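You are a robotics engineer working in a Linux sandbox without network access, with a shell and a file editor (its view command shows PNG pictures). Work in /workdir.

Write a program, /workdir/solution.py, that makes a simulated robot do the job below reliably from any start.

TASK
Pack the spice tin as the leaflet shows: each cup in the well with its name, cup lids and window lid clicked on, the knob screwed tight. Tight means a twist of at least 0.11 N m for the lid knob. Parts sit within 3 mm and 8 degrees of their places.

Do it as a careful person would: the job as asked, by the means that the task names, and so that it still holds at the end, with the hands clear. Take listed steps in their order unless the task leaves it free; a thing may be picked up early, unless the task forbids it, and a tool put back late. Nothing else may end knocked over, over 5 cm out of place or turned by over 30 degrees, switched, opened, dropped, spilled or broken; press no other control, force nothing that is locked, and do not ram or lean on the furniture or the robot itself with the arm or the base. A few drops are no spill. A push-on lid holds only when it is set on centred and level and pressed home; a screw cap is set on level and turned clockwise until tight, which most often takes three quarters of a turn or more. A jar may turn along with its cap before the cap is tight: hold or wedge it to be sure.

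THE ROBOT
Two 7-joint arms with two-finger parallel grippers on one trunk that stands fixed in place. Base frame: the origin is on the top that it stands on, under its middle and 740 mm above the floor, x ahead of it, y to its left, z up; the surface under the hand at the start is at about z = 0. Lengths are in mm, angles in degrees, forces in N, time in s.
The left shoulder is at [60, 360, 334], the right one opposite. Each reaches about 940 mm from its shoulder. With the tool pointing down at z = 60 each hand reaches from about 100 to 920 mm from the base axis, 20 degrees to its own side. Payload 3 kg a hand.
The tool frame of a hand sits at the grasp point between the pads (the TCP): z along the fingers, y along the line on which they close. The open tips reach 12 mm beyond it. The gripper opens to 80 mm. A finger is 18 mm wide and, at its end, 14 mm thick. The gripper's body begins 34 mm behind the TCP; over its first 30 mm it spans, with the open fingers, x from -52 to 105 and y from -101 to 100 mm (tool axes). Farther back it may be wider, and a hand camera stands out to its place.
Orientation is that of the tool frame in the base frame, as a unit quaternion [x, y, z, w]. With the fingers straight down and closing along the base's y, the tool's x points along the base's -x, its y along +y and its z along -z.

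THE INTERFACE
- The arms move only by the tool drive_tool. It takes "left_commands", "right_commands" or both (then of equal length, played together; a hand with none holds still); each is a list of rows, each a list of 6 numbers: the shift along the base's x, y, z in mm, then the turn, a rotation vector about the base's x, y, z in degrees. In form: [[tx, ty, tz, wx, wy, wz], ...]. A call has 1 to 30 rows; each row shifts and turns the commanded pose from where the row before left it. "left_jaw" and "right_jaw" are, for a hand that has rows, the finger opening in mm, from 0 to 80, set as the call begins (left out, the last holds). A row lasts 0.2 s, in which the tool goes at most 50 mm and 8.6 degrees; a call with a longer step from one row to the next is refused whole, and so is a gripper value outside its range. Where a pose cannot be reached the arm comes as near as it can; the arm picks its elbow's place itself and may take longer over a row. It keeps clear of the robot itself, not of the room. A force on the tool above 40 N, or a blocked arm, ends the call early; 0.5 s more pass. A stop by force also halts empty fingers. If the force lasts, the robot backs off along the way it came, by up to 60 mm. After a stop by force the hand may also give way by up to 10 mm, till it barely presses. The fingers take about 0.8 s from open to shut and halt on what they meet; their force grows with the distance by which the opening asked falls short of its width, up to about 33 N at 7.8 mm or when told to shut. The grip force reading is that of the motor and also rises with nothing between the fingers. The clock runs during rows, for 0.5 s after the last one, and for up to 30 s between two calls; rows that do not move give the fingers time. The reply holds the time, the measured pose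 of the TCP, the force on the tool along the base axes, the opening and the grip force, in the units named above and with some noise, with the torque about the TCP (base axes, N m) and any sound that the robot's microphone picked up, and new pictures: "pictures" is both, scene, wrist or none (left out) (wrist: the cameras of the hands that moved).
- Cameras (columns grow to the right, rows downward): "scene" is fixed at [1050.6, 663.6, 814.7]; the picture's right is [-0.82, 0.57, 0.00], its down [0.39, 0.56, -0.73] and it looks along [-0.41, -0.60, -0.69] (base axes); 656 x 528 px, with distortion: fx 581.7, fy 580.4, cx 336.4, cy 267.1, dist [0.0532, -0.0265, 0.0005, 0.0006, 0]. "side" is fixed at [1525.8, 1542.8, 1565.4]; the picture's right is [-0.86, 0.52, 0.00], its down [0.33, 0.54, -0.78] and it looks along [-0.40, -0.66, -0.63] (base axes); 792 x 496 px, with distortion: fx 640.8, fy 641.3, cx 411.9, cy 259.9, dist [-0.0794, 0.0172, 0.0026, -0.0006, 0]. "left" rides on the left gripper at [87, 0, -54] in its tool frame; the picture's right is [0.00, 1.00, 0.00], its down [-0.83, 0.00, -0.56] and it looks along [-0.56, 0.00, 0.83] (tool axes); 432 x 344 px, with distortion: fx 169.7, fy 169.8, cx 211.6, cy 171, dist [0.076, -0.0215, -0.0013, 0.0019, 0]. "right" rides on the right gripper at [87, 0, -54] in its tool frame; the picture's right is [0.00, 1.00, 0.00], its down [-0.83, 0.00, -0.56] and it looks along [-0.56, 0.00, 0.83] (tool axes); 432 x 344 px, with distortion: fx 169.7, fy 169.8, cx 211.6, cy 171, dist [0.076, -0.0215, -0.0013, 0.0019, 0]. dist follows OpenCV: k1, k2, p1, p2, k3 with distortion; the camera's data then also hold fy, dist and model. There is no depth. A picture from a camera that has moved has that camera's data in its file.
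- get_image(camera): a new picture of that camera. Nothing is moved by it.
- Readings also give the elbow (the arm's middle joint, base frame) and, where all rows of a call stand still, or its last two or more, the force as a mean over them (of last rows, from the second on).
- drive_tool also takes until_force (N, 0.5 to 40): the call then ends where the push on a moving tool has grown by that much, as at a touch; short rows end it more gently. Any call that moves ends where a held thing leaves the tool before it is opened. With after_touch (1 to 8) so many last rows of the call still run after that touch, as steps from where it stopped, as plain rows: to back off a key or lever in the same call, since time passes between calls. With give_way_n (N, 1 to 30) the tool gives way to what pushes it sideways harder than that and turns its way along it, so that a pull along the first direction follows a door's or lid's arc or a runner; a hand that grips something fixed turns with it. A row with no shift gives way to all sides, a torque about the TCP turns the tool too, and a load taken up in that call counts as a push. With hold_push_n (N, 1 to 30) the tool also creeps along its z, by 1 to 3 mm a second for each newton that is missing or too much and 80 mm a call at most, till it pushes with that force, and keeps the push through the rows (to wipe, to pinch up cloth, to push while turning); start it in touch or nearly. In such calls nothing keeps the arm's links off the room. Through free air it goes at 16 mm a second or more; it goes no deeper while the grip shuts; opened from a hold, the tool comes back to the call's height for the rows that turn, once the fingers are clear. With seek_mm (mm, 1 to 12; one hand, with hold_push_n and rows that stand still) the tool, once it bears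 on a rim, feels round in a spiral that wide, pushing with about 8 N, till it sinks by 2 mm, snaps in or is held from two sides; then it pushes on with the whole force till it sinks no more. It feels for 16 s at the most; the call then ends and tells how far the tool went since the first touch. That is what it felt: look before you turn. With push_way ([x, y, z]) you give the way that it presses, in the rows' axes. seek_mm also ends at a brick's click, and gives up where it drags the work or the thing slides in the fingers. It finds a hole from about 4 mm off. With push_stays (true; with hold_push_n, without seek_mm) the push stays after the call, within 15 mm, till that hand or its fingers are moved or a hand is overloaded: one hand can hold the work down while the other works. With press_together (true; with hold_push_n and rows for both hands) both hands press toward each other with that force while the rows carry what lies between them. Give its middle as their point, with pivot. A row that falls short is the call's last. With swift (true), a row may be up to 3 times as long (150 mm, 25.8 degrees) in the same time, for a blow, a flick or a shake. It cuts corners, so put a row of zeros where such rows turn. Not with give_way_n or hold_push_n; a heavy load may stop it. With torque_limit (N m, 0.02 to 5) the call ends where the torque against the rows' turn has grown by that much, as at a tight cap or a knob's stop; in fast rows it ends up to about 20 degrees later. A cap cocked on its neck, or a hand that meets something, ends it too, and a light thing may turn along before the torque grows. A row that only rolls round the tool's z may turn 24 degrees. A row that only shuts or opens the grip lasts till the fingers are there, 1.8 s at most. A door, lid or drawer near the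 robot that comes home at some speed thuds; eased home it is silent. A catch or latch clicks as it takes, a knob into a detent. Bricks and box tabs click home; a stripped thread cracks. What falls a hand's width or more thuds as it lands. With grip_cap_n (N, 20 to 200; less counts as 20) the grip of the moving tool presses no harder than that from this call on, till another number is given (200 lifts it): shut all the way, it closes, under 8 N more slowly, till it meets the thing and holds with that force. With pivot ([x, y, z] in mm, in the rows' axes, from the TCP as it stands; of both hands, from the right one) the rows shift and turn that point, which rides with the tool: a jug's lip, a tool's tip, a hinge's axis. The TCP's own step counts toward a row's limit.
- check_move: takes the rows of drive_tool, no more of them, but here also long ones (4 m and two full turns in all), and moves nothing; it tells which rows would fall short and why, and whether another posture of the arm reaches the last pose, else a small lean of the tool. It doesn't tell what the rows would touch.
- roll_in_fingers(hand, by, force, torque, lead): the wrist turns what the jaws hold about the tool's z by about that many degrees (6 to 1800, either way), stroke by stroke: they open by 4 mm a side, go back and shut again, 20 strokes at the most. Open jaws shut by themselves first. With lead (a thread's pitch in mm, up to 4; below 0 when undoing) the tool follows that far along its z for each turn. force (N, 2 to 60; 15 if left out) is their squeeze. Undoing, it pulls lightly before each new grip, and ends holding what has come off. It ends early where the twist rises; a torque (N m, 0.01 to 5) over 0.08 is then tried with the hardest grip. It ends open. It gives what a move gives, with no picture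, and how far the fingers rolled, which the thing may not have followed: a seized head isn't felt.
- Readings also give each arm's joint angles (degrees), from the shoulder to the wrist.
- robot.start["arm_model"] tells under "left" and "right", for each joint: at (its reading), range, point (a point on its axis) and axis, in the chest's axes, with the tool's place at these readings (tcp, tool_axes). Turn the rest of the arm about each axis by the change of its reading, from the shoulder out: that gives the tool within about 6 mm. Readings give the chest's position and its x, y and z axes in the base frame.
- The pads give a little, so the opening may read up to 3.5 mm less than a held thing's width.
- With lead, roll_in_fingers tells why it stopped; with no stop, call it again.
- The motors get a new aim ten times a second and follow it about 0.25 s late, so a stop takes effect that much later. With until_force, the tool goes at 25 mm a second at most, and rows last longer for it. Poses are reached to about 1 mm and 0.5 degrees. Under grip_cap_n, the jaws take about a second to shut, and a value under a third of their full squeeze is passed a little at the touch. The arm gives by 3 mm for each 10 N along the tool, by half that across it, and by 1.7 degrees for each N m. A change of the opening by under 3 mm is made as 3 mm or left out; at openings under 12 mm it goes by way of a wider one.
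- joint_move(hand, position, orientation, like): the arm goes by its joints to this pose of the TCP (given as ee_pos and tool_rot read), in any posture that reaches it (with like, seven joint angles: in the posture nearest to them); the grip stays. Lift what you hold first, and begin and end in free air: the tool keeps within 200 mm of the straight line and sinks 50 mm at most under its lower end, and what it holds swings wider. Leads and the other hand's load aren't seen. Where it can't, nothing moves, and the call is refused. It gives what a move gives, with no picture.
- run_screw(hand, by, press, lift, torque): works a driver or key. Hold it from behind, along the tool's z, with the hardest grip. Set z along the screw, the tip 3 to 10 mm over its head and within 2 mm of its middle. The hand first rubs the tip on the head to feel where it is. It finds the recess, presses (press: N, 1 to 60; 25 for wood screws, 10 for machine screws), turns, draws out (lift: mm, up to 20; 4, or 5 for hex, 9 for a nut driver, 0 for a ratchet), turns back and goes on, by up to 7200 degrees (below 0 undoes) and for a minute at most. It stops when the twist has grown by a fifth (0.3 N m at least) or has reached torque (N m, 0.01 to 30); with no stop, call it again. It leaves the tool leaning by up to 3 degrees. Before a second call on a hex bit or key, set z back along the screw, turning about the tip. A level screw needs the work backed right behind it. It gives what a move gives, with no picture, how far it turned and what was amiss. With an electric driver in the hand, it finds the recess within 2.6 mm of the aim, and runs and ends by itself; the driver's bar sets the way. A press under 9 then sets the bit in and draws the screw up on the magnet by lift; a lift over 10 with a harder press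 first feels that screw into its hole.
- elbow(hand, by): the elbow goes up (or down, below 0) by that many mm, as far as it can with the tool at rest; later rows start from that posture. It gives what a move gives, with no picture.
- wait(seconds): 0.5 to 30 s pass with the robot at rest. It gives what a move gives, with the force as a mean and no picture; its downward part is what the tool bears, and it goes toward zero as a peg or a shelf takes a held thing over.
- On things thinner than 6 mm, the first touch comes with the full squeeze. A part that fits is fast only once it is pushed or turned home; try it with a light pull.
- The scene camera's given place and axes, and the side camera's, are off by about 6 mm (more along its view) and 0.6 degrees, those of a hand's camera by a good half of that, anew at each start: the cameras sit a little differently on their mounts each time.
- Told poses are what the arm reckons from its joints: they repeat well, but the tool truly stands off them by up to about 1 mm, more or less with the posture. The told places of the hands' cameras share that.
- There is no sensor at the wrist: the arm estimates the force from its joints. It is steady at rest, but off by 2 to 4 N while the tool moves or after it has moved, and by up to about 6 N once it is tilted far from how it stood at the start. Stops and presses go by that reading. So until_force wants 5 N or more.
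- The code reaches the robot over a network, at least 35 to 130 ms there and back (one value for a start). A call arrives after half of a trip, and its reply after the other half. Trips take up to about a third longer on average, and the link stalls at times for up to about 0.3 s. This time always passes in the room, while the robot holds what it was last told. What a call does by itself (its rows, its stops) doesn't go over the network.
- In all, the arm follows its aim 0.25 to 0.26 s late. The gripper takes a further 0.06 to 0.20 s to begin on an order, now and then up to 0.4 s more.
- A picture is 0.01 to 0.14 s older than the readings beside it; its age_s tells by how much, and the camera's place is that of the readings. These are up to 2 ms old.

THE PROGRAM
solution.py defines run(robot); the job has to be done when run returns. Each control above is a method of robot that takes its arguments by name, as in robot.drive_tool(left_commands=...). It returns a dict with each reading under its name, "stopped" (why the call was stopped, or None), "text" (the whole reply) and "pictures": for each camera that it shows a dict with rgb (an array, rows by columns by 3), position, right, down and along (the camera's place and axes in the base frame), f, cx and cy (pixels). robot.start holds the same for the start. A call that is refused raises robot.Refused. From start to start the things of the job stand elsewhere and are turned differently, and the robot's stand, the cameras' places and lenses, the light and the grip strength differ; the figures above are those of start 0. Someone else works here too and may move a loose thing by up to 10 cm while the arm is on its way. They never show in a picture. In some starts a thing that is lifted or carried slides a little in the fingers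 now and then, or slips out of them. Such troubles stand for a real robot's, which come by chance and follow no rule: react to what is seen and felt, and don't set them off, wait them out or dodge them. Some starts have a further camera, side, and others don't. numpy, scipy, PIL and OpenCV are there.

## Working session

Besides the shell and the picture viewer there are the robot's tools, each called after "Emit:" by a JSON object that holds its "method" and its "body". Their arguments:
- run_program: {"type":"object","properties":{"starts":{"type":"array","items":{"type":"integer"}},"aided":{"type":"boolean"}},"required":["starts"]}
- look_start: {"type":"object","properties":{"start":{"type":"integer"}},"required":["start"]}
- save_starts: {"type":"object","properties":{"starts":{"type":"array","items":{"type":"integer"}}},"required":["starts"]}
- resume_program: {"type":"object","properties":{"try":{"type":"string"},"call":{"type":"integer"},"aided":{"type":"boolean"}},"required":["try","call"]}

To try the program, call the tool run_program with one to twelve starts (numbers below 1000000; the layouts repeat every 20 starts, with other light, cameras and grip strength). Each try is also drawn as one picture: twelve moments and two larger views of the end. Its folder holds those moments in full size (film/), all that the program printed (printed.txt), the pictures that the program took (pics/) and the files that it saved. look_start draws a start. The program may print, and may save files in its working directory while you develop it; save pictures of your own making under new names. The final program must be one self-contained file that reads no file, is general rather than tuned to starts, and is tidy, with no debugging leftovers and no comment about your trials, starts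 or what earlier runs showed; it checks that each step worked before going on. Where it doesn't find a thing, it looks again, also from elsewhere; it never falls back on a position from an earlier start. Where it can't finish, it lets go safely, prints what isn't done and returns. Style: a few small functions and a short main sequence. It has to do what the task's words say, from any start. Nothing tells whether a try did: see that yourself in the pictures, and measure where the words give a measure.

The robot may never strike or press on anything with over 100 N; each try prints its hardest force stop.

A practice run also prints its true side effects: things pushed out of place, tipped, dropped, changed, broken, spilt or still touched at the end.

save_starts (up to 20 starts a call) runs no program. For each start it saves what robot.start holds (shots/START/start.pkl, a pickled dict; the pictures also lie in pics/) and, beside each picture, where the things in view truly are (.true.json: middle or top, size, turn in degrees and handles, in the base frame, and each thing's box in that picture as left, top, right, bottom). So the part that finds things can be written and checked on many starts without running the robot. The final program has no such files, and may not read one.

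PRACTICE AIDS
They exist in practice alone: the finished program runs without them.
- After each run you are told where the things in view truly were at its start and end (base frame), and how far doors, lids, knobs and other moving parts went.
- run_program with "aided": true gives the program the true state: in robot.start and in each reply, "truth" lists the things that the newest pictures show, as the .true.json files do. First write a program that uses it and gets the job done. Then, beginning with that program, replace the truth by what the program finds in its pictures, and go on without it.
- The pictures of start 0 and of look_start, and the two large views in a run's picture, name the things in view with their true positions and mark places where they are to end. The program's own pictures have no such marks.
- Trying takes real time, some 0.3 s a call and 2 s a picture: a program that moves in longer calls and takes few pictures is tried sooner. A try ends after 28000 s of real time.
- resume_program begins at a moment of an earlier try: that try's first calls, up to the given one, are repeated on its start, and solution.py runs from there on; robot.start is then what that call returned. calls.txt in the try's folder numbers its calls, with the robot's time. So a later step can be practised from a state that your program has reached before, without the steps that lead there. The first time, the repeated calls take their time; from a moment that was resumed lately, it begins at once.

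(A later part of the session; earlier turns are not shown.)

View /workdir/v/m0.png

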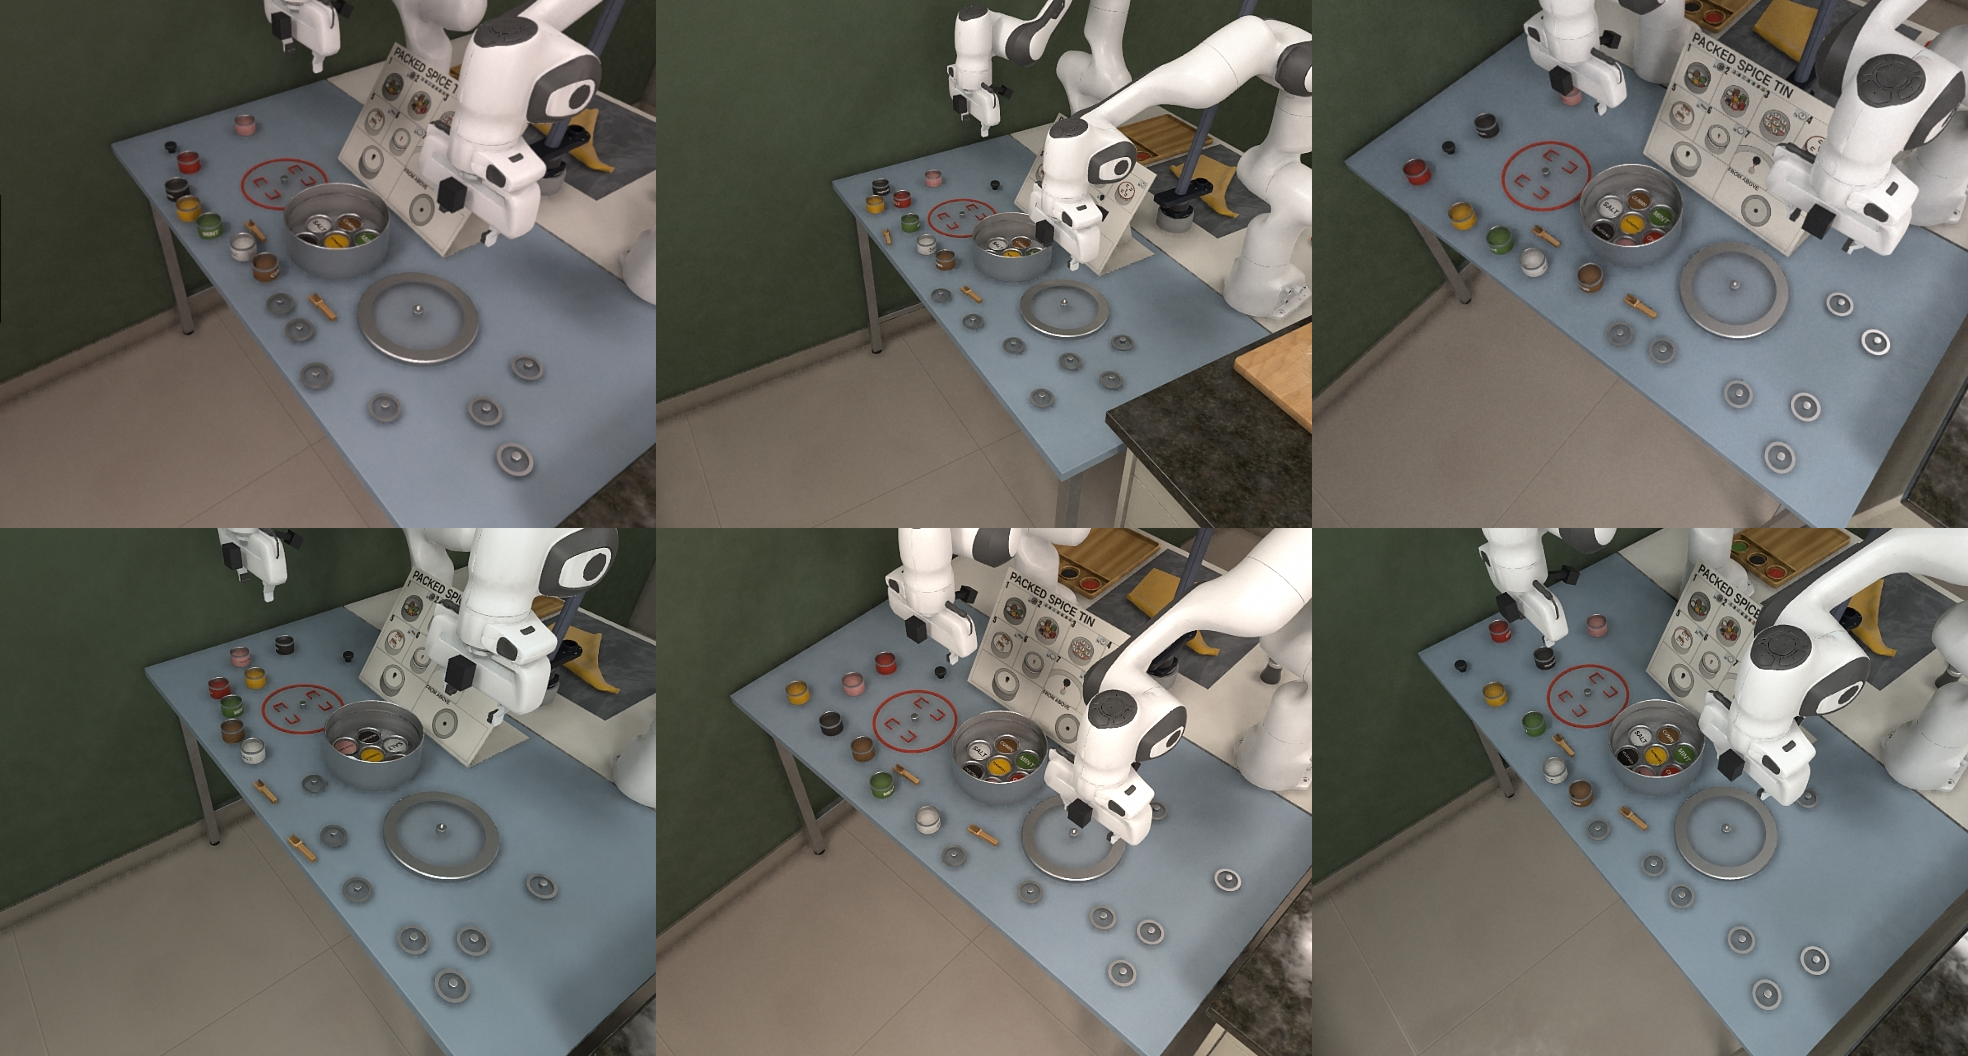

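View /workdir/v/m6.png

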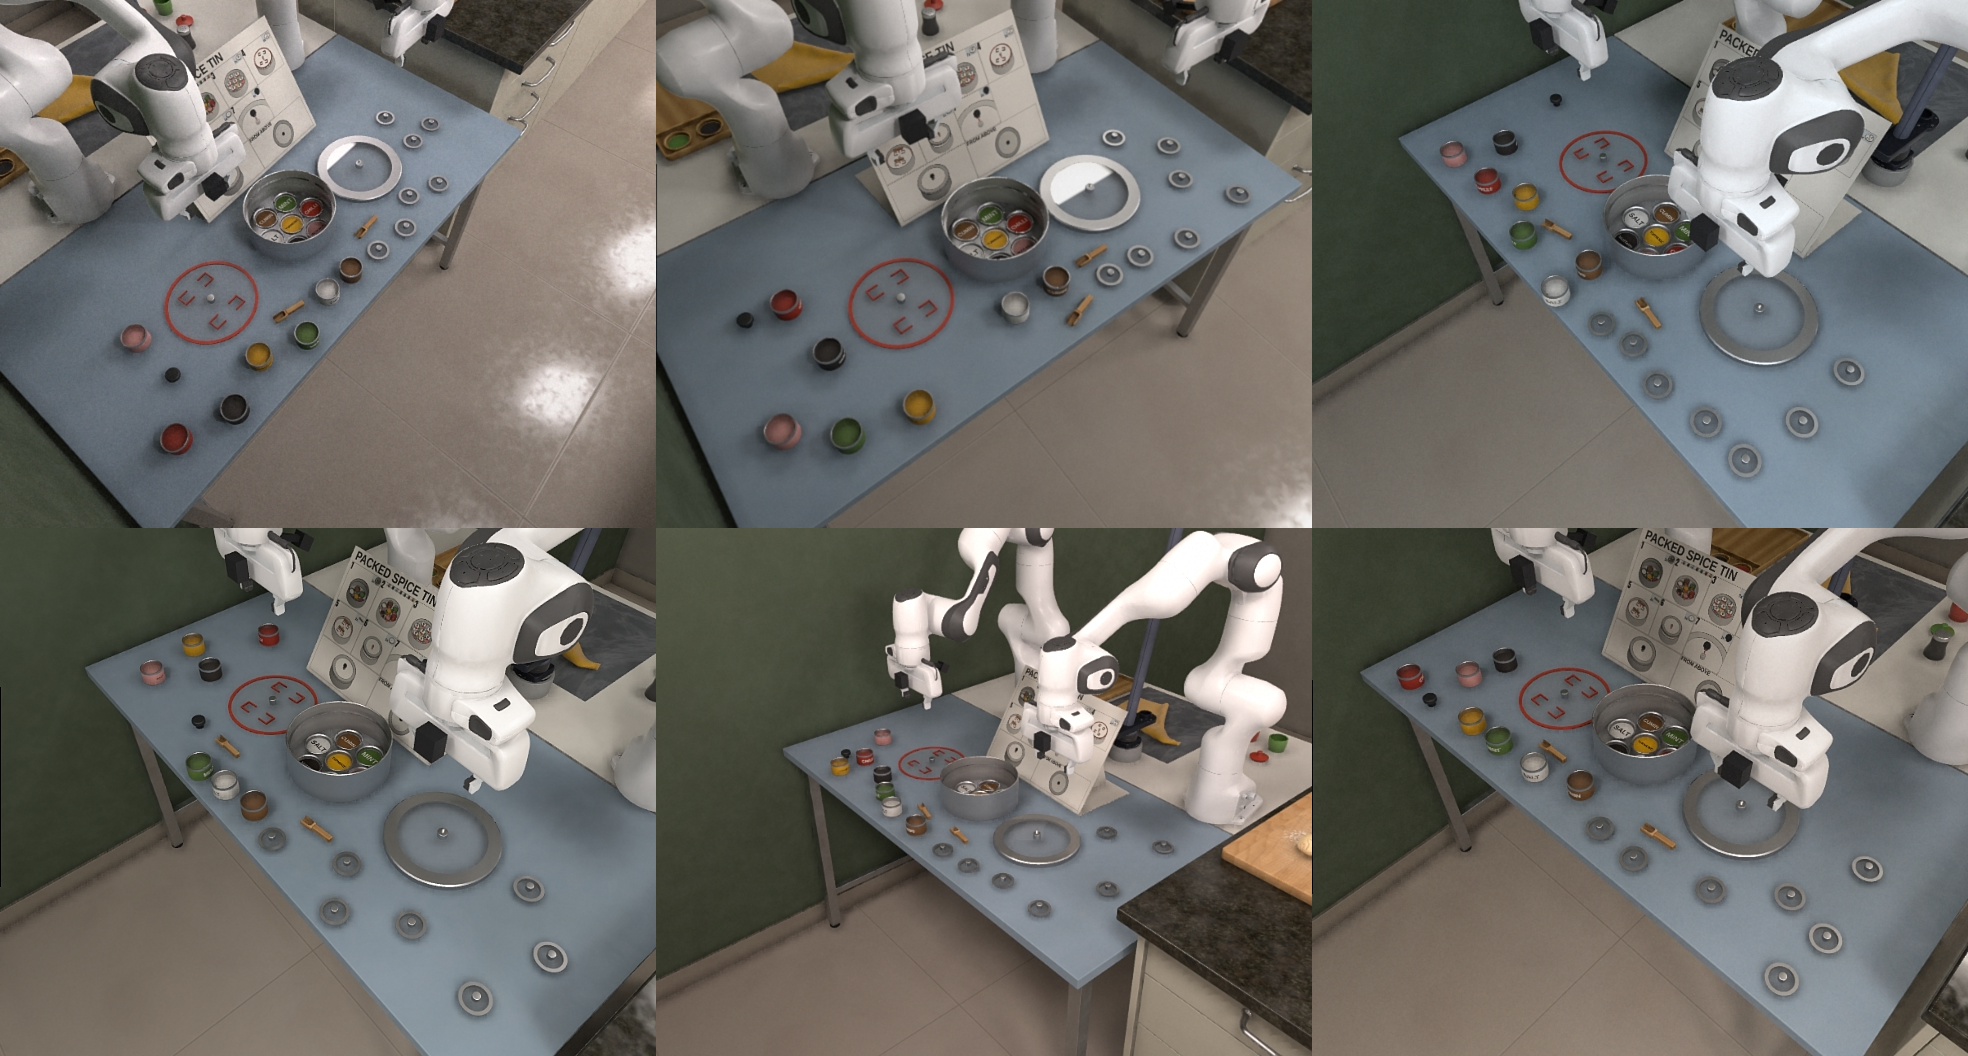

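View /workdir/v/m12.png

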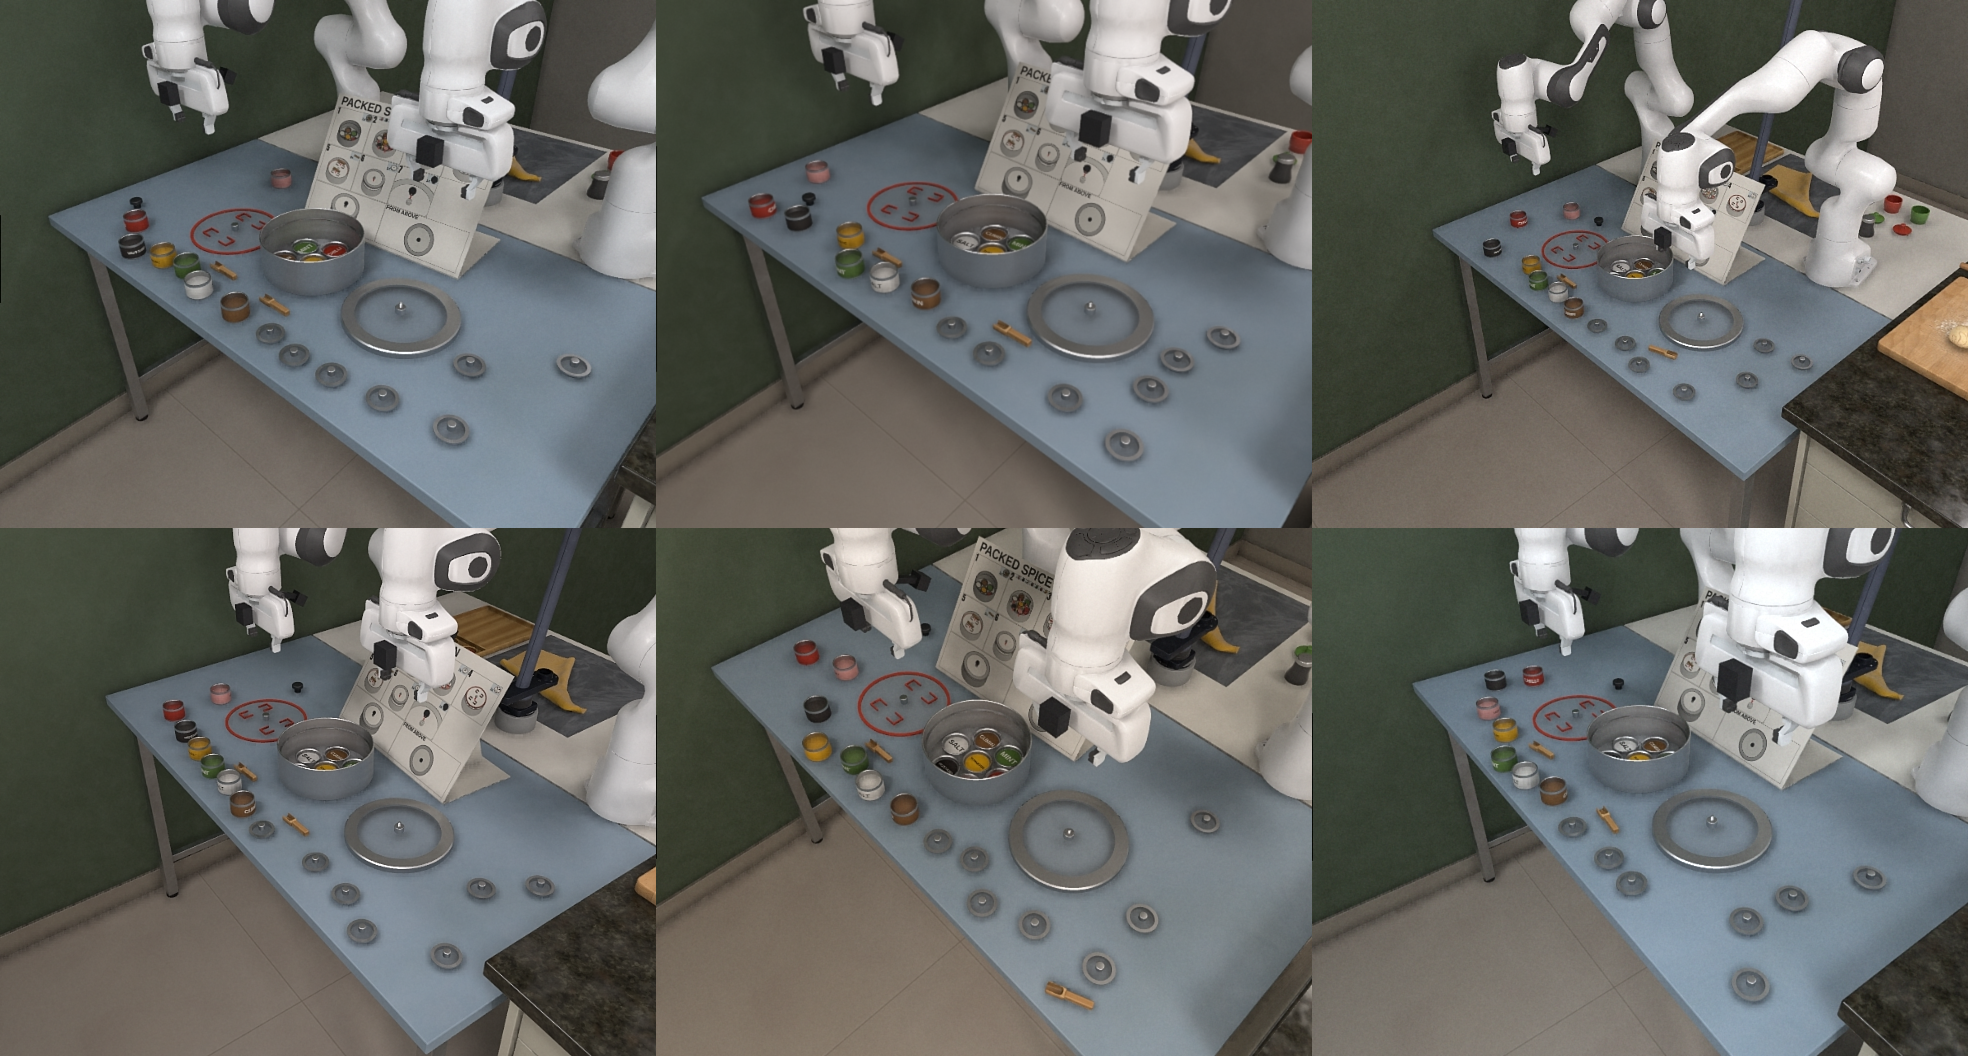

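```bash
cd /workdir; python3 -c "
import json,glob,pickle
for i in range(20):
    T={}
    for f in glob.glob(f'shots/{i}/pics/*.true.json'):
        for t in json.load(open(f))['things']:
            T[(t['name'],tuple(t['centre']))]=t
    s=pickle.load(open(f'shots/{i}/start.pkl','rb'))
    print(i,s['left_ee_pos'],s['right_ee_pos'],list(s['pictures']),s['pictures']['scene']['position'],s['pictures']['left']['f'],s['pictures']['left']['rgb'].shape)
    print('   ','; '.join(f\"{t['name'].replace(' cup','').replace('spice ','')} {t['centre'][0]:.0f},{t['centre'][1]:.0f}\"+(f\",{t['centre'][2]:.0f} y{t['yaw']:.0f}\" if t['name'] in('spice tin','inner lid','spice scoop') else '') for k,t in sorted(T.items()) if 'cup' not in t['name']))
    c=[t['centre'] for t in T.values() if t['name'].endswith('cup')]; l=[t['centre'] for t in T.values() if t['name']=='cup lid']
    import numpy as np
    print('    cups',np.min(c,0),np.max(c,0),len(c),'lids',np.min(l,0),np.max(l,0),len(l))
"
```

```text
0 [497.9, 217.0, 262.2] [491.1, -249.4, 342.3] ['scene', 'right', 'left', 'side'] [1050.6  663.6  814.7] 169.7 (344, 432, 3)
    inner lid 499,-338,10 y90; scoop 644,-217,7 y90; scoop 647,48,7 y91; tin 520,-90,41 y90
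    cups [ 463. -597.   18.] [734. -93.  18.] 7 lids [580.  -3.  10.] [742. 462.  10.] 5
1 [611.5, 277.0, 294.4] [529.9, -233.2, 348.5] ['scene', 'right', 'left', 'side'] [1329.6 1234.8 1155.2] 169.7 (344, 432, 3)
    inner lid 520,-335,10 y90; scoop 672,-3,7 y99; scoop 754,-350,7 y75; tin 498,-91,41 y95
    cups [ 505. -588.   18.] [ 724. -151.   18.] 7 lids [548. -37.  10.] [741. 414.  10.] 5
2 [496.4, 280.7, 317.7] [475.9, -228.1, 271.8] ['scene', 'right', 'left', 'side'] [1035.9  385.6 1027.3] 169.7 (344, 432, 3)
    inner lid 517,-336,10 y91; scoop 644,-217,7 y90; scoop 649,48,7 y93; tin 504,-92,41 y86
    cups [ 298. -559.   18.] [722. -68.  18.] 7 lids [621.  55.  10.] [726. 419.  10.] 5
3 [516.4, 214.8, 313.9] [610.1, -292.3, 329.2] ['scene', 'right', 'left', 'side'] [1066.9  638.9  783.3] 169.7 (344, 432, 3)
    inner lid 520,-285,10 y90; scoop 744,-76,7 y93; scoop 762,96,7 y96; tin 491,-41,41 y-1
    cups [ 416. -561.   18.] [ 714. -191.   18.] 7 lids [635. -37.  10.] [731. 451.  10.] 5
4 [610.5, 252.4, 251.7] [560.7, -186.3, 355.1] ['scene', 'right', 'left', 'side'] [1240.2  625.3 1276.1] 169.7 (344, 432, 3)
    inner lid 520,-335,10 y90; scoop 649,20,7 y97; scoop 651,-222,7 y94; tin 487,-84,41 y88
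    cups [ 447. -601.   18.] [713. -88.  18.] 7 lids [589.  12.  10.] [728. 424.  10.] 5
5 [545.5, 229.6, 286.8] [633.3, -254.1, 312.3] ['scene', 'right', 'left', 'side'] [ 975.8  494.3 1037.7] 169.7 (344, 432, 3)
    inner lid 520,-285,10 y90; scoop 652,62,7 y99; scoop 657,-194,7 y90; tin 508,-34,41 y83
    cups [ 365. -597.   18.] [716. -55.  18.] 7 lids [658.  35.  10.] [728. 498.  10.] 5
6 [567.4, 263.6, 323.8] [472.1, -260.2, 253.1] ['scene', 'right', 'left', 'side'] [1035.9 -555.8 1013.2] 169.7 (344, 432, 3)
    inner lid 509,-351,10 y92; scoop 651,27,7 y91; scoop 660,-261,7 y75; tin 506,-84,41 y86
    cups [ 461. -596.   18.] [732. -99.  18.] 7 lids [573.  -9.  10.] [725. 413.  10.] 5
7 [611.2, 287.5, 333.5] [480.8, -238.6, 354.1] ['scene', 'right', 'left', 'side'] [1108.5 -526.8 1005.9] 169.7 (344, 432, 3)
    inner lid 510,-317,10 y93; scoop 652,52,7 y89; scoop 736,-52,7 y106; tin 500,-81,41 y93
    cups [ 396. -612.   18.] [721. -53.  18.] 7 lids [427.  49.  10.] [737. 405.  10.] 5
8 [606.0, 55.4, 287.7] [545.3, -393.7, 335.1] ['scene', 'right', 'left', 'side'] [1018.4  379.1  936.4] 169.7 (344, 432, 3)
    inner lid 456,-446,10 y-3; scoop 649,-60,7 y82; scoop 661,-343,7 y105; tin 515,-191,41 y90
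    cups [ 603. -675.   18.] [ 756. -209.   18.] 7 lids [ 712. -100.   10.] [733. 249.  10.] 5
9 [596.7, 245.3, 332.5] [566.0, -228.9, 350.9] ['scene', 'right', 'left', 'side'] [1068.1  585.4  913.5] 169.7 (344, 432, 3)
    inner lid 504,-331,10 y98; scoop 653,22,7 y98; scoop 663,-274,7 y93; tin 507,-88,41 y92
    cups [ 368. -622.   18.] [744. -92.  18.] 7 lids [656. -13.  10.] [739. 434.  10.] 5
10 [518.3, 210.7, 254.5] [573.6, -265.6, 267.7] ['scene', 'right', 'left', 'side'] [1555.6 1240.7 1046. ] 169.7 (344, 432, 3)
    inner lid 479,-346,10 y92; scoop 657,18,7 y82; scoop 658,-134,7 y75; tin 503,-88,41 y86
    cups [ 516. -561.   18.] [725. -75.  18.] 7 lids [531.  42.  10.] [727. 411.  10.] 5
11 [635.3, 237.1, 254.3] [600.7, -220.5, 338.7] ['scene', 'right', 'left', 'side'] [1146.5  509.9  911.3] 169.7 (344, 432, 3)
    inner lid 515,-323,10 y87; scoop 648,-214,7 y90; scoop 659,90,7 y93; tin 502,-88,41 y92
    cups [ 535. -610.   18.] [719. -96.  18.] 7 lids [600.  -2.  10.] [730. 411.  10.] 5
12 [491.1, 193.4, 286.4] [594.0, -318.7, 289.1] ['scene', 'right', 'left', 'side'] [1201.3  646.2  696.4] 169.7 (344, 432, 3)
    inner lid 520,-335,10 y90; scoop 644,-217,7 y90; scoop 650,-51,7 y89; tin 501,-97,41 y-179
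    cups [ 286. -518.   18.] [729. -88.  18.] 7 lids [673.   5.  10.] [721. 363.  10.] 5
13 [564.3, 185.2, 329.4] [594.7, -330.7, 306.5] ['scene', 'right', 'left', 'side'] [1224.9  577.5  719.8] 169.7 (344, 432, 3)
    inner lid 477,-351,10 y102; scoop 648,94,7 y92; scoop 650,-232,7 y92; tin 499,-89,41 y98
    cups [ 547. -610.   18.] [721. -81.  18.] 7 lids [598.   7.  10.] [713. 355.  10.] 5
14 [619.4, 286.9, 286.7] [650.7, -256.3, 324.9] ['scene', 'right', 'left', 'side'] [1569.1 1235.2 1197. ] 169.7 (344, 432, 3)
    inner lid 520,-235,10 y90; scoop 644,-117,7 y90; scoop 652,283,7 y-70; tin 491,2,41 y87
    cups [ 408. -474.   18.] [714.   5.  18.] 7 lids [429.  93.  10.] [711. 539.  10.] 5
15 [531.3, 173.8, 357.7] [555.7, -255.2, 285.7] ['scene', 'right', 'left', 'side'] [1242.8  987.9  941. ] 169.7 (344, 432, 3)
    inner lid 497,-375,10 y2; scoop 655,-201,7 y95; scoop 664,23,7 y94; tin 504,-101,41 y93
    cups [ 540. -533.   18.] [727. -87.  18.] 7 lids [647.  -5.  10.] [729. 456.  10.] 5
16 [578.8, 174.2, 331.4] [612.5, -226.7, 288.0] ['scene', 'right', 'left', 'side'] [1039.7  507.   905.5] 169.7 (344, 432, 3)
    inner lid 520,-335,10 y90; scoop 649,-251,7 y93; scoop 733,361,7 y114; tin 520,-90,41 y90
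    cups [ 558. -609.   18.] [741. -87.  18.] 7 lids [666.   5.  10.] [726. 363.  10.] 5
17 [616.2, 320.5, 355.6] [604.4, -239.8, 253.4] ['scene', 'right', 'left', 'side'] [1081.6  743.2  728. ] 169.7 (344, 432, 3)
    inner lid 520,-335,10 y90; scoop 656,-251,7 y101; scoop 663,31,7 y82; tin 505,-92,41 y83
    cups [ 520. -588.   18.] [742. -92.  18.] 7 lids [388.   9.  10.] [728. 412.  10.] 5
18 [532.3, 173.4, 287.3] [611.1, -280.1, 274.1] ['scene', 'right', 'left', 'side'] [-135.6   50.5  869.6] 169.7 (344, 432, 3)
    inner lid 514,-335,10 y89; scoop 648,-190,7 y95; scoop 657,145,7 y95; tin 513,-97,41 y93
    cups [ 412. -551.   18.] [722. -99.  18.] 7 lids [588.   8.  10.] [739. 480.  10.] 5
19 [541.2, 269.9, 278.9] [619.4, -169.3, 359.0] ['scene', 'right', 'left', 'side'] [1031.5  717.7  817.2] 169.7 (344, 432, 3)
    inner lid 520,-285,10 y90; scoop 629,-418,7 y4; scoop 644,87,7 y90; tin 506,-41,41 y96
    cups [ 382. -543.   18.] [733.  -4.  18.] 7 lids [339.  94.  10.] [740. 387.  10.] 5
```

```bash
cd /workdir; mkdir -p dev; cat > dev/base.py <<'EOF'
import numpy as np, cv2, pickle, time
from scipy.spatial.transform import Rotation as Rot

DOWN = Rot.from_quat([0, 1, 0, 0])
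def yawed(deg, pitch=0):
    return Rot.from_euler('z', deg, degrees=True) * Rot.from_euler('y', pitch, degrees=True) * DOWN

class Bot:
    def __init__(s, robot):
        s.r = robot; s.last = dict(robot.start); s.log = []
    def upd(s, rep):
        s.last.update({k: v for k, v in rep.items()}); return rep
    def pos(s, h): return np.array(s.last[h + '_ee_pos'], float)
    def rot(s, h): return Rot.from_quat(s.last[h + '_tool_rot'])
    def go(s, h, p=None, R=None, jaw=None, step=45, ang=8, tail=0, **kw):
        p = s.pos(h) if p is None else np.array(p, float)
        R = s.rot(h) if R is None else R
        d = p - s.pos(h); w = (R * s.rot(h).inv()).as_rotvec(degrees=True)
        n = int(max(1, np.ceil(np.linalg.norm(d) / step), np.ceil(np.linalg.norm(w) / ang)))
        rows = [list(map(float, np.r_[d, w] / n))] * n + [[0.] * 6] * tail
        while rows:
            a = {h + '_commands': rows[:30]}; rows = rows[30:]
            if jaw is not None: a[h + '_jaw'] = jaw
            rep = s.upd(s.r.drive_tool(**a, **kw))
            if rep['stopped']:
                print('stopped', rep['stopped']); break
        return rep
    def snap(s, cam, tag=''):
        rep = s.r.get_image(camera=cam)
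        pic = rep['pictures'][cam]
        s.log.append(dict(tag=tag, cam=cam, pic=pic, state={k: v for k, v in s.last.items() if k not in ('pictures', 'arm_model')}, truth=rep.get('truth')))
        return pic
    def save(s):
        pickle.dump(s.log, open('log.pkl', 'wb'))
    def show(s, h, tag=''):
        print(tag, 't=%.1f' % s.last['time'], h, s.pos(h), 'F', s.last[h + '_contact_force'], 'T', s.last[h + '_torque'], 'open', s.last[h + '_opening'], s.last[h + '_grip_force'], 'q', s.last[h + '_joint angles'])
EOF
cat dev/base.py > solution.py; cat >> solution.py <<'EOF'

def run(robot):
    b = Bot(robot)
    r = b.go('left', [520, 420, 380], yawed(0)); print(r['text']); print(r.keys())
    b.snap('scene')
    b.go('right', [560, -200, 330], yawed(0)); b.show('right')
    b.go('right', [520, -90, 200], yawed(0)); b.show('right'); b.snap('right', 'tin200')
    b.go('right', [520, -90, 120], yawed(0)); b.show('right'); b.snap('right', 'tin120')
    b.go('right', [560, -90, 120], yawed(0)); b.show('right'); b.snap('right', 'tin120b')
    b.go('right', [520, -90, 120], yawed(90)); b.show('right'); b.snap('right', 'tin120c')
    b.go('right', [520, -90, 120], yawed(0)); b.show('right')
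    b.go('right', [520, -90, 120], yawed(-90)); b.show('right'); b.snap('right', 'tin120d')
    b.go('right', [500, -90, 250], yawed(0)); b.show('right')
    b.go('right', [500, -90, 250], yawed(90)); b.show('right')
    b.go('right', [480, -70, 230], yawed(170, -25)); b.show('right'); b.snap('right', 'leaf')
    b.go('right', [410, -150, 200], yawed(170, -25)); b.show('right'); b.snap('right', 'leaf')
    b.go('right', [410, 0, 200], yawed(170, -25)); b.show('right'); b.snap('right', 'leaf')
    b.go('right', [500, -90, 250], yawed(90)); b.show('right')
    b.go('right', [500, -338, 150], yawed(0)); b.show('right'); b.snap('right', 'inner')
    b.go('right', [500, -338, 70], yawed(0)); b.show('right'); b.snap('right', 'inner')
    b.go('right', [644, -217, 90], yawed(0)); b.show('right'); b.snap('right', 'scoop')
    b.go('right', [687, -93, 90], yawed(0)); b.show('right'); b.snap('right', 'cup')
    b.go('right', [708, -3, 70], yawed(0)); b.show('right'); b.snap('right', 'cuplid')
    b.go('right', [640, -450, 150], yawed(0)); b.show('right')
    b.go('right', [655, -610, 70], yawed(0)); b.show('right'); b.snap('right', 'knob')
    b.go('left', [520, 160, 150], yawed(0)); b.show('left'); b.snap('left', 'window')
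    b.go('left', [520, 160, 70], yawed(0)); b.show('left'); b.snap('left', 'window')
    b.snap('scene')
    b.save()
EOF
```

```text
(no output)
```

Emit:
{"method": "run_program", "body": {"starts": [0], "aided": true}}

```text
start 0: the program ran to its end; ended at 52 s after 41 calls; force stops 0; side effects: none; picture: runs/002_start0/film.png
truly, at the start (base frame, mm): spice tin middle [520.0, -90.0, 41.0], turned 90.0 degrees; turmeric cup middle [734.0, -350.0, 18.0], turned -11.0 degrees; chilli cup middle [659.0, -517.0, 18.0], turned -80.0 degrees; mint cup middle [723.0, -271.0, 18.0], turned 160.0 degrees; cumin cup middle [687.0, -93.0, 18.0], turned -142.0 degrees; salt cup middle [695.0, -171.0, 18.0], turned 90.0 degrees; mustard cup middle [726.0, -429.0, 18.0], turned 89.0 degrees; rock salt cup middle [463.0, -597.0, 18.0], turned -69.0 degrees; inner lid middle [499.0, -338.0, 10.0], turned 90.0 degrees; spice scoop middle [644.0, -217.0, 7.0], turned 90.0 degrees; spice scoop middle [647.0, 48.0, 7.0], turned 91.0 degrees; cup lid middle [708.0, -3.0, 10.0], turned 90.0 degrees; cup lid middle [712.0, 71.0, 10.0], turned 93.0 degrees; cup lid middle [742.0, 171.0, 10.0], turned -64.0 degrees; cup lid middle [685.0, 285.0, 10.0], turned 27.0 degrees; cup lid middle [580.0, 462.0, 10.0], turned -179.0 degrees
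truly, at the end (base frame, mm): spice tin middle [520.0, -90.0, 41.0], turned 90.0 degrees; turmeric cup middle [734.0, -350.0, 18.0], turned -11.0 degrees; chilli cup middle [659.0, -517.0, 18.0], turned -80.0 degrees; mint cup middle [723.0, -271.0, 18.0], turned 160.0 degrees; cumin cup middle [687.0, -93.0, 18.0], turned -142.0 degrees; salt cup middle [695.0, -171.0, 18.0], turned 90.0 degrees; mustard cup middle [726.0, -429.0, 18.0], turned 89.0 degrees; rock salt cup middle [463.0, -597.0, 18.0], turned -69.0 degrees; inner lid middle [499.0, -338.0, 10.0], turned 90.0 degrees; spice scoop middle [644.0, -217.0, 7.0], turned 90.0 degrees; spice scoop middle [647.0, 48.0, 7.0], turned 91.0 degrees; cup lid middle [708.0, -3.0, 10.0], turned 90.0 degrees; cup lid middle [712.0, 71.0, 10.0], turned 93.0 degrees; cup lid middle [742.0, 171.0, 10.0], turned -64.0 degrees; cup lid middle [685.0, 285.0, 10.0], turned 27.0 degrees; cup lid middle [580.0, 462.0, 10.0], turned -179.0 degrees
.9, 22.7, 14.3, 123.3, -9.3, 35.1, 34.8]
 t=9.8 right [520.7 -90.7 119.9] F [1.2, 0.1, -0.2] T [0.07, 0.12, -0.11] open 80.0 0.2 q [-1.5, 20.6, 30.7, 130.2, -18.4, 33.4, -47.2]
 t=12.9 right [519.3 -89.6 119.7] F [-0.1, 1.0, -1.5] T [-0.12, -0.01, 0.02] open 80.0 0.0 q [15.2, 18.1, 14.8, 130.8, -8.9, 31.9, 37.1]
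 t=16.1 right [521.  -89.5 119.6] F [0.3, 0.9, -0.5] T [-0.19, 0.05, -0.05] open 80.0 0.0 q [33.4, 17.7, -2.9, 130.6, 2.1, 31.7, 118.5]
 t=19.3 right [499.  -89.5 250.7] F [0.4, 0.5, -2.5] T [-0.2, -0.05, -0.02] open 80.0 0.0 q [26.3, 0.4, 5.3, 131.0, -0.2, 48.5, 31.6]
 t=22.4 right [500.4 -88.9 249.7] F [0.0, -0.3, 0.2] T [-0.05, 0.0, -0.03] open 80.0 0.0 q [25.2, 0.7, 6.4, 130.7, 0.0, 48.6, -58.5]
 t=25.2 right [479.7 -70.5 229.8] F [-0.2, 0.7, 0.5] T [-0.1, -0.01, 0.05] open 80.0 0.1 q [20.3, 11.6, 9.5, 117.8, 14.3, 71.0, -147.0]
 t=27.3 right [ 409.8 -149.6  200. ] F [-0.6, 0.7, 0.1] T [-0.09, -0.08, -0.03] open 80.0 0.1 q [17.4, -0.6, 7.9, 138.6, 16.2, 63.9, -154.4]
 t=29.6 right [410.4  -0.8 200. ] F [-0.6, 0.6, -0.5] T [0.0, -0.09, -0.06] open 80.0 0.0 q [24.9, 11.3, 15.3, 123.9, 18.0, 62.5, -140.6]
 t=33.2 right [498.6 -89.1 249.3] F [-1.0, 0.8, -1.7] T [-0.21, -0.02, 0.0] open 80.0 0.0 q [23.2, 0.6, 8.4, 130.8, 0.1, 48.8, -58.6]
 t=36.2 right [ 499.5 -338.3  149.1] F [0.6, 0.9, 1.0] T [-0.14, -0.05, 0.02] open 80.0 0.0 q [7.5, 1.3, -4.7, 148.9, 0.4, 29.8, 2.9]
 t=37.4 right [ 500.7 -337.8   71. ] F [0.3, -0.6, 1.0] T [-0.04, -0.09, -0.14] open 80.0 0.0 q [10.6, 14.6, -6.6, 147.9, 5.8, 17.6, -1.6]
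 t=39.2 right [ 643.9 -216.3   90. ] F [-0.2, -0.2, -0.6] T [-0.07, -0.07, -0.03] open 80.0 0.0 q [18.8, 29.9, -4.9, 115.8, 3.5, 34.5, 11.4]
 t=40.5 right [686.8 -93.   89.8] F [-0.5, -0.7, 0.4] T [0.02, -0.04, 0.03] open 80.0 0.1 q [25.8, 41.1, -3.1, 95.3, 3.0, 44.0, 21.7]
 t=42.6 right [708.1  -3.2  69.8] F [-0.8, -0.4, 0.2] T [-0.05, -0.14, 0.05] open 80.0 0.0 q [30.4, 53.1, -2.1, 76.6, 2.3, 49.9, 27.5]
 t=46.3 right [ 640.6 -449.2  150.7] F [0.9, -0.1, -0.4] T [-0.05, 0.1, -0.01] open 80.0 0.1 q [-0.6, 21.2, -8.3, 119.1, 4.9, 40.1, -11.9]
 t=48.0 right [ 654.9 -610.6   69.5] F [0.6, 1.7, -0.2] T [-0.32, -0.02, 0.01] open 80.0 0.1 q [-13.2, 38.5, -10.1, 104.7, 10.3, 37.6, -29.4]
 t=50.5 left [520.7 159.4 150.4] F [-0.5, 2.1, -0.1] T [-0.28, -0.1, 0.03] open 80.0 0.1 q [-1.1, 10.5, 24.1, 136.9, -7.8, 33.8, 29.1]
 t=51.7 left [519.  160.6  69.3] F [-0.9, 1.3, 1.7] T [-0.15, -0.1, -0.01] open 80.0 0.0 q [2.9, 22.3, 18.3, 136.1, -17.4, 23.7, 35.9]
```

```bash
cd /workdir; ls runs/002_start0 runs/002_start0/pics; head -40 runs/002_start0/printed.txt; head -5 runs/002_start0/calls.txt; cat > dev/mont.py <<'EOF'
import sys,pickle,cv2,numpy as np
def mont(ims,cols,scale,out,labels=None):
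    ims=[cv2.resize(i,None,fx=scale,fy=scale,interpolation=cv2.INTER_CUBIC if scale>1 else cv2.INTER_AREA) for i in ims]
    h=max(i.shape[0] for i in ims);w=max(i.shape[1] for i in ims)
    rows=(len(ims)+cols-1)//cols
    M=np.zeros((rows*h,cols*w,3),np.uint8)
    for k,i in enumerate(ims):
        i=np.ascontiguousarray(i)
        if i.ndim==2: i=np.dstack([i]*3)
        if labels: cv2.putText(i,str(labels[k]),(4,16),0,0.5,(255,255,0),1)
        M[k//cols*h:k//cols*h+i.shape[0],k%cols*w:k%cols*w+i.shape[1]]=i
    cv2.imwrite(out,M[...,::-1])
if __name__=='__main__':
    L=pickle.load(open(sys.argv[1]+'/log.pkl','rb'))
    idx=eval(sys.argv[2])
    mont([L[i]['pic']['rgb'] for i in idx],int(sys.argv[3]),float(sys.argv[4]),'v/a.png',[f"{i} {L[i]['tag']}" for i in idx])
EOF
python3 dev/mont.py runs/002_start0 "[6,7,8,0]" 2 2; python3 -c "
import pickle,sys
sys.path.insert(0,'dev')
from mont import mont
L=pickle.load(open('runs/002_start0/log.pkl','rb'))
mont([L[i]['pic']['rgb'] for i in (6,7,8)]+[L[0]['pic']['rgb'][20:280,320:560]],2,2.2,'v/a.png')
"
```

```text
runs/002_start0:
calls.txt
film
film.png
log.pkl
pics
printed.txt
solution.py

runs/002_start0/pics:
000_left.json
000_left.png
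000_right.json
000_right.png
000_scene.json
000_scene.png
000_side.json
000_side.png
002_scene.json
002_scene.png
005_right.json
005_right.png
007_right.json
007_right.png
009_right.json
009_right.png
012_right.json
012_right.png
016_right.json
016_right.png
021_right.json
021_right.png
023_right.json
023_right.png
026_right.json
026_right.png
030_right.json
030_right.png
032_right.json
032_right.png
035_right.json
035_right.png
037_right.json
037_right.png
039_right.json
039_right.png
043_right.json
043_right.png
045_left.json
045_left.png
048_left.json
048_left.png
049_scene.json
049_scene.png
time: 1.8
left_ee_pos: [520.3, 420.1, 379.8]
left_tool_rot: [0.0, 1.0, -0.001, -0.001]
left_contact_force: [-0.7, 0.9, 0.5]
left_torque: [-0.08, -0.24, 0.03]
left_opening: 80.0
left_grip_force: 0.0
left_joint angles: [-16.0, -16.5, 7.8, 129.2, 2.5, 67.2, -9.5]
left_elbow: [51.8, 346.0, 659.9]
right_ee_pos: [491.1, -249.3, 342.2]
right_tool_rot: [0.0, 1.0, 0.0, 0.001]
right_contact_force: [0.0, -0.3, -0.1]
right_torque: [0.06, -0.03, 0.02]
right_opening: 80.0
right_grip_force: 0.1
right_joint angles: [5.2, -18.3, 8.6, 136.6, 3.1, 61.5, 11.9]
right_elbow: [37.2, -349.9, 660.0]
left joints allow a turn about the tool's z of: [210.0, -130.0]
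chest position: [0.1, -0.0, 334.1]
chest axes: [[1.0, 0.0001, 0.0], [-0.0001, 1.0, 0.0], [0.0, 0.0, 1.0]]
dict_keys(['stopped', 'text', 'time', 'left_ee_pos', 'left_tool_rot', 'left_contact_force', 'left_torque', 'left_opening', 'left_grip_force', 'left_joint angles', 'left_elbow', 'right_ee_pos', 'right_tool_rot', 'right_contact_force', 'right_torque', 'right_opening', 'right_grip_force', 'right_joint angles', 'right_elbow', "left joints allow a turn about the tool's z of", 'chest position', 'chest axes', 'truth', 'pictures'])
 t=3.0 right [ 560.3 -199.   330.1] F [0.0, 0.9, 0.4] T [-0.16, -0.13, 0.05] open 80.0 0.1 q [6.1, -3.6, 11.5, 123.0, 0.8, 60.7, 17.3]
 t=4.6 right [519.9 -90.6 199.7] F [0.2, -0.4, 0.5] T [0.05, 0.02, 0.05] open 80.0 0.0 q [13.0, 8.4, 17.4, 129.8, -3.7, 42.3, 33.0]
 t=5.7 right [519.7 -90.2 120.4] F [0.8, 0.9, 0.8] T [-0.19, 0.12, -0.03] open 80.0 0.2 q [14.5, 18.1, 15.3, 130.8, -8.9, 32.0, 36.7]
 t=6.7 right [560.  -90.2 119.8] F [0.0, 0.4, -0.9] T [-0.12, -0.04, -0.03] open 80.0 0.1 q [13.9, 22.7, 14.3, 123.3, -9.3, 35.1, 34.8]
 t=9.8 right [520.7 -90.7 119.9] F [1.2, 0.1, -0.2] T [0.07, 0.12, -0.11] open 80.0 0.2 q [-1.5, 20.6, 30.7, 130.2, -18.4, 33.4, -47.2]
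 t=12.9 right [519.3 -89.6 119.7] F [-0.1, 1.0, -1.5] T [-0.12, -0.01, 0.02] open 80.0 0.0 q [15.2, 18.1, 14.8, 130.8, -8.9, 31.9, 37.1]
 t=16.1 right [521.  -89.5 119.6] F [0.3, 0.9, -0.5] T [-0.19, 0.05, -0.05] open 80.0 0.0 q [33.4, 17.7, -2.9, 130.6, 2.1, 31.7, 118.5]
 t=19.3 right [499.  -89.5 250.7] F [0.4, 0.5, -2.5] T [-0.2, -0.05, -0.02] open 80.0 0.0 q [26.3, 0.4, 5.3, 131.0, -0.2, 48.5, 31.6]
 t=22.4 right [500.4 -88.9 249.7] F [0.0, -0.3, 0.2] T [-0.05, 0.0, -0.03] open 80.0 0.0 q [25.2, 0.7, 6.4, 130.7, 0.0, 48.6, -58.5]
 t=25.2 right [479.7 -70.5 229.8] F [-0.2, 0.7, 0.5] T [-0.1, -0.01, 0.05] open 80.0 0.1 q [20.3, 11.6, 9.5, 117.8, 14.3, 71.0, -147.0]
 t=27.3 right [ 409.8 -149.6  200. ] F [-0.6, 0.7, 0.1] T [-0.09, -0.08, -0.03] open 80.0 0.1 q [17.4, -0.6, 7.9, 138.6, 16.2, 63.9, -154.4]
 t=29.6 right [410.4  -0.8 200. ] F [-0.6, 0.6, -0.5] T [0.0, -0.09, -0.06] open 80.0 0.0 q [24.9, 11.3, 15.3, 123.9, 18.0, 62.5, -140.6]
 t=33.2 right [498.6 -89.1 249.3] F [-1.0, 0.8, -1.7] T [-0.21, -0.02, 0.0] open 80.0 0.0 q [23.2, 0.6, 8.4, 130.8, 0.1, 48.8, -58.6]
 t=36.2 right [ 499.5 -338.3  149.1] F [0.6, 0.9, 1.0] T [-0.14, -0.05, 0.02] open 80.0 0.0 q [7.5, 1.3, -4.7, 148.9, 0.4, 29.8, 2.9]
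 t=37.4 right [ 500.7 -337.8   71. ] F [0.3, -0.6, 1.0] T [-0.04, -0.09, -0.14] open 80.0 0.0 q [10.6, 14.6, -6.6, 147.9, 5.8, 17.6, -1.6]
 t=39.2 right [ 643.9 -216.3   90. ] F [-0.2, -0.2, -0.6] T [-0.07, -0.07, -0.03] open 80.0 0.0 q [18.8, 29.9, -4.9, 115.8, 3.5, 34.5, 11.4]
 t=40.5 right [686.8 -93.   89.8] F [-0.5, -0.7, 0.4] T [0.02, -0.04, 0.03] open 80.0 0.1 q [25.8, 41.1, -3.1, 95.3, 3.0, 44.0, 21.7]
 t=42.6 right [708.1  -3.2  69.8] F [-0.8, -0.4, 0.2] T [-0.05, -0.14, 0.05] open 80.0 0.0 q [30.4, 53.1, -2.1, 76.6, 2.3, 49.9, 27.5]
 t=46.3 right [ 640.6 -449.2  150.7] F [0.9, -0.1, -0.4] T [-0.05, 0.1, -0.01] open 80.0 0.1 q [-0.6, 21.2, -8.3, 119.1, 4.9, 40.1, -11.9]
1 1.8 s drive_tool
2 2.0 s get_image
3 3.0 s drive_tool
4 4.6 s drive_tool
5 4.7 s get_image
```

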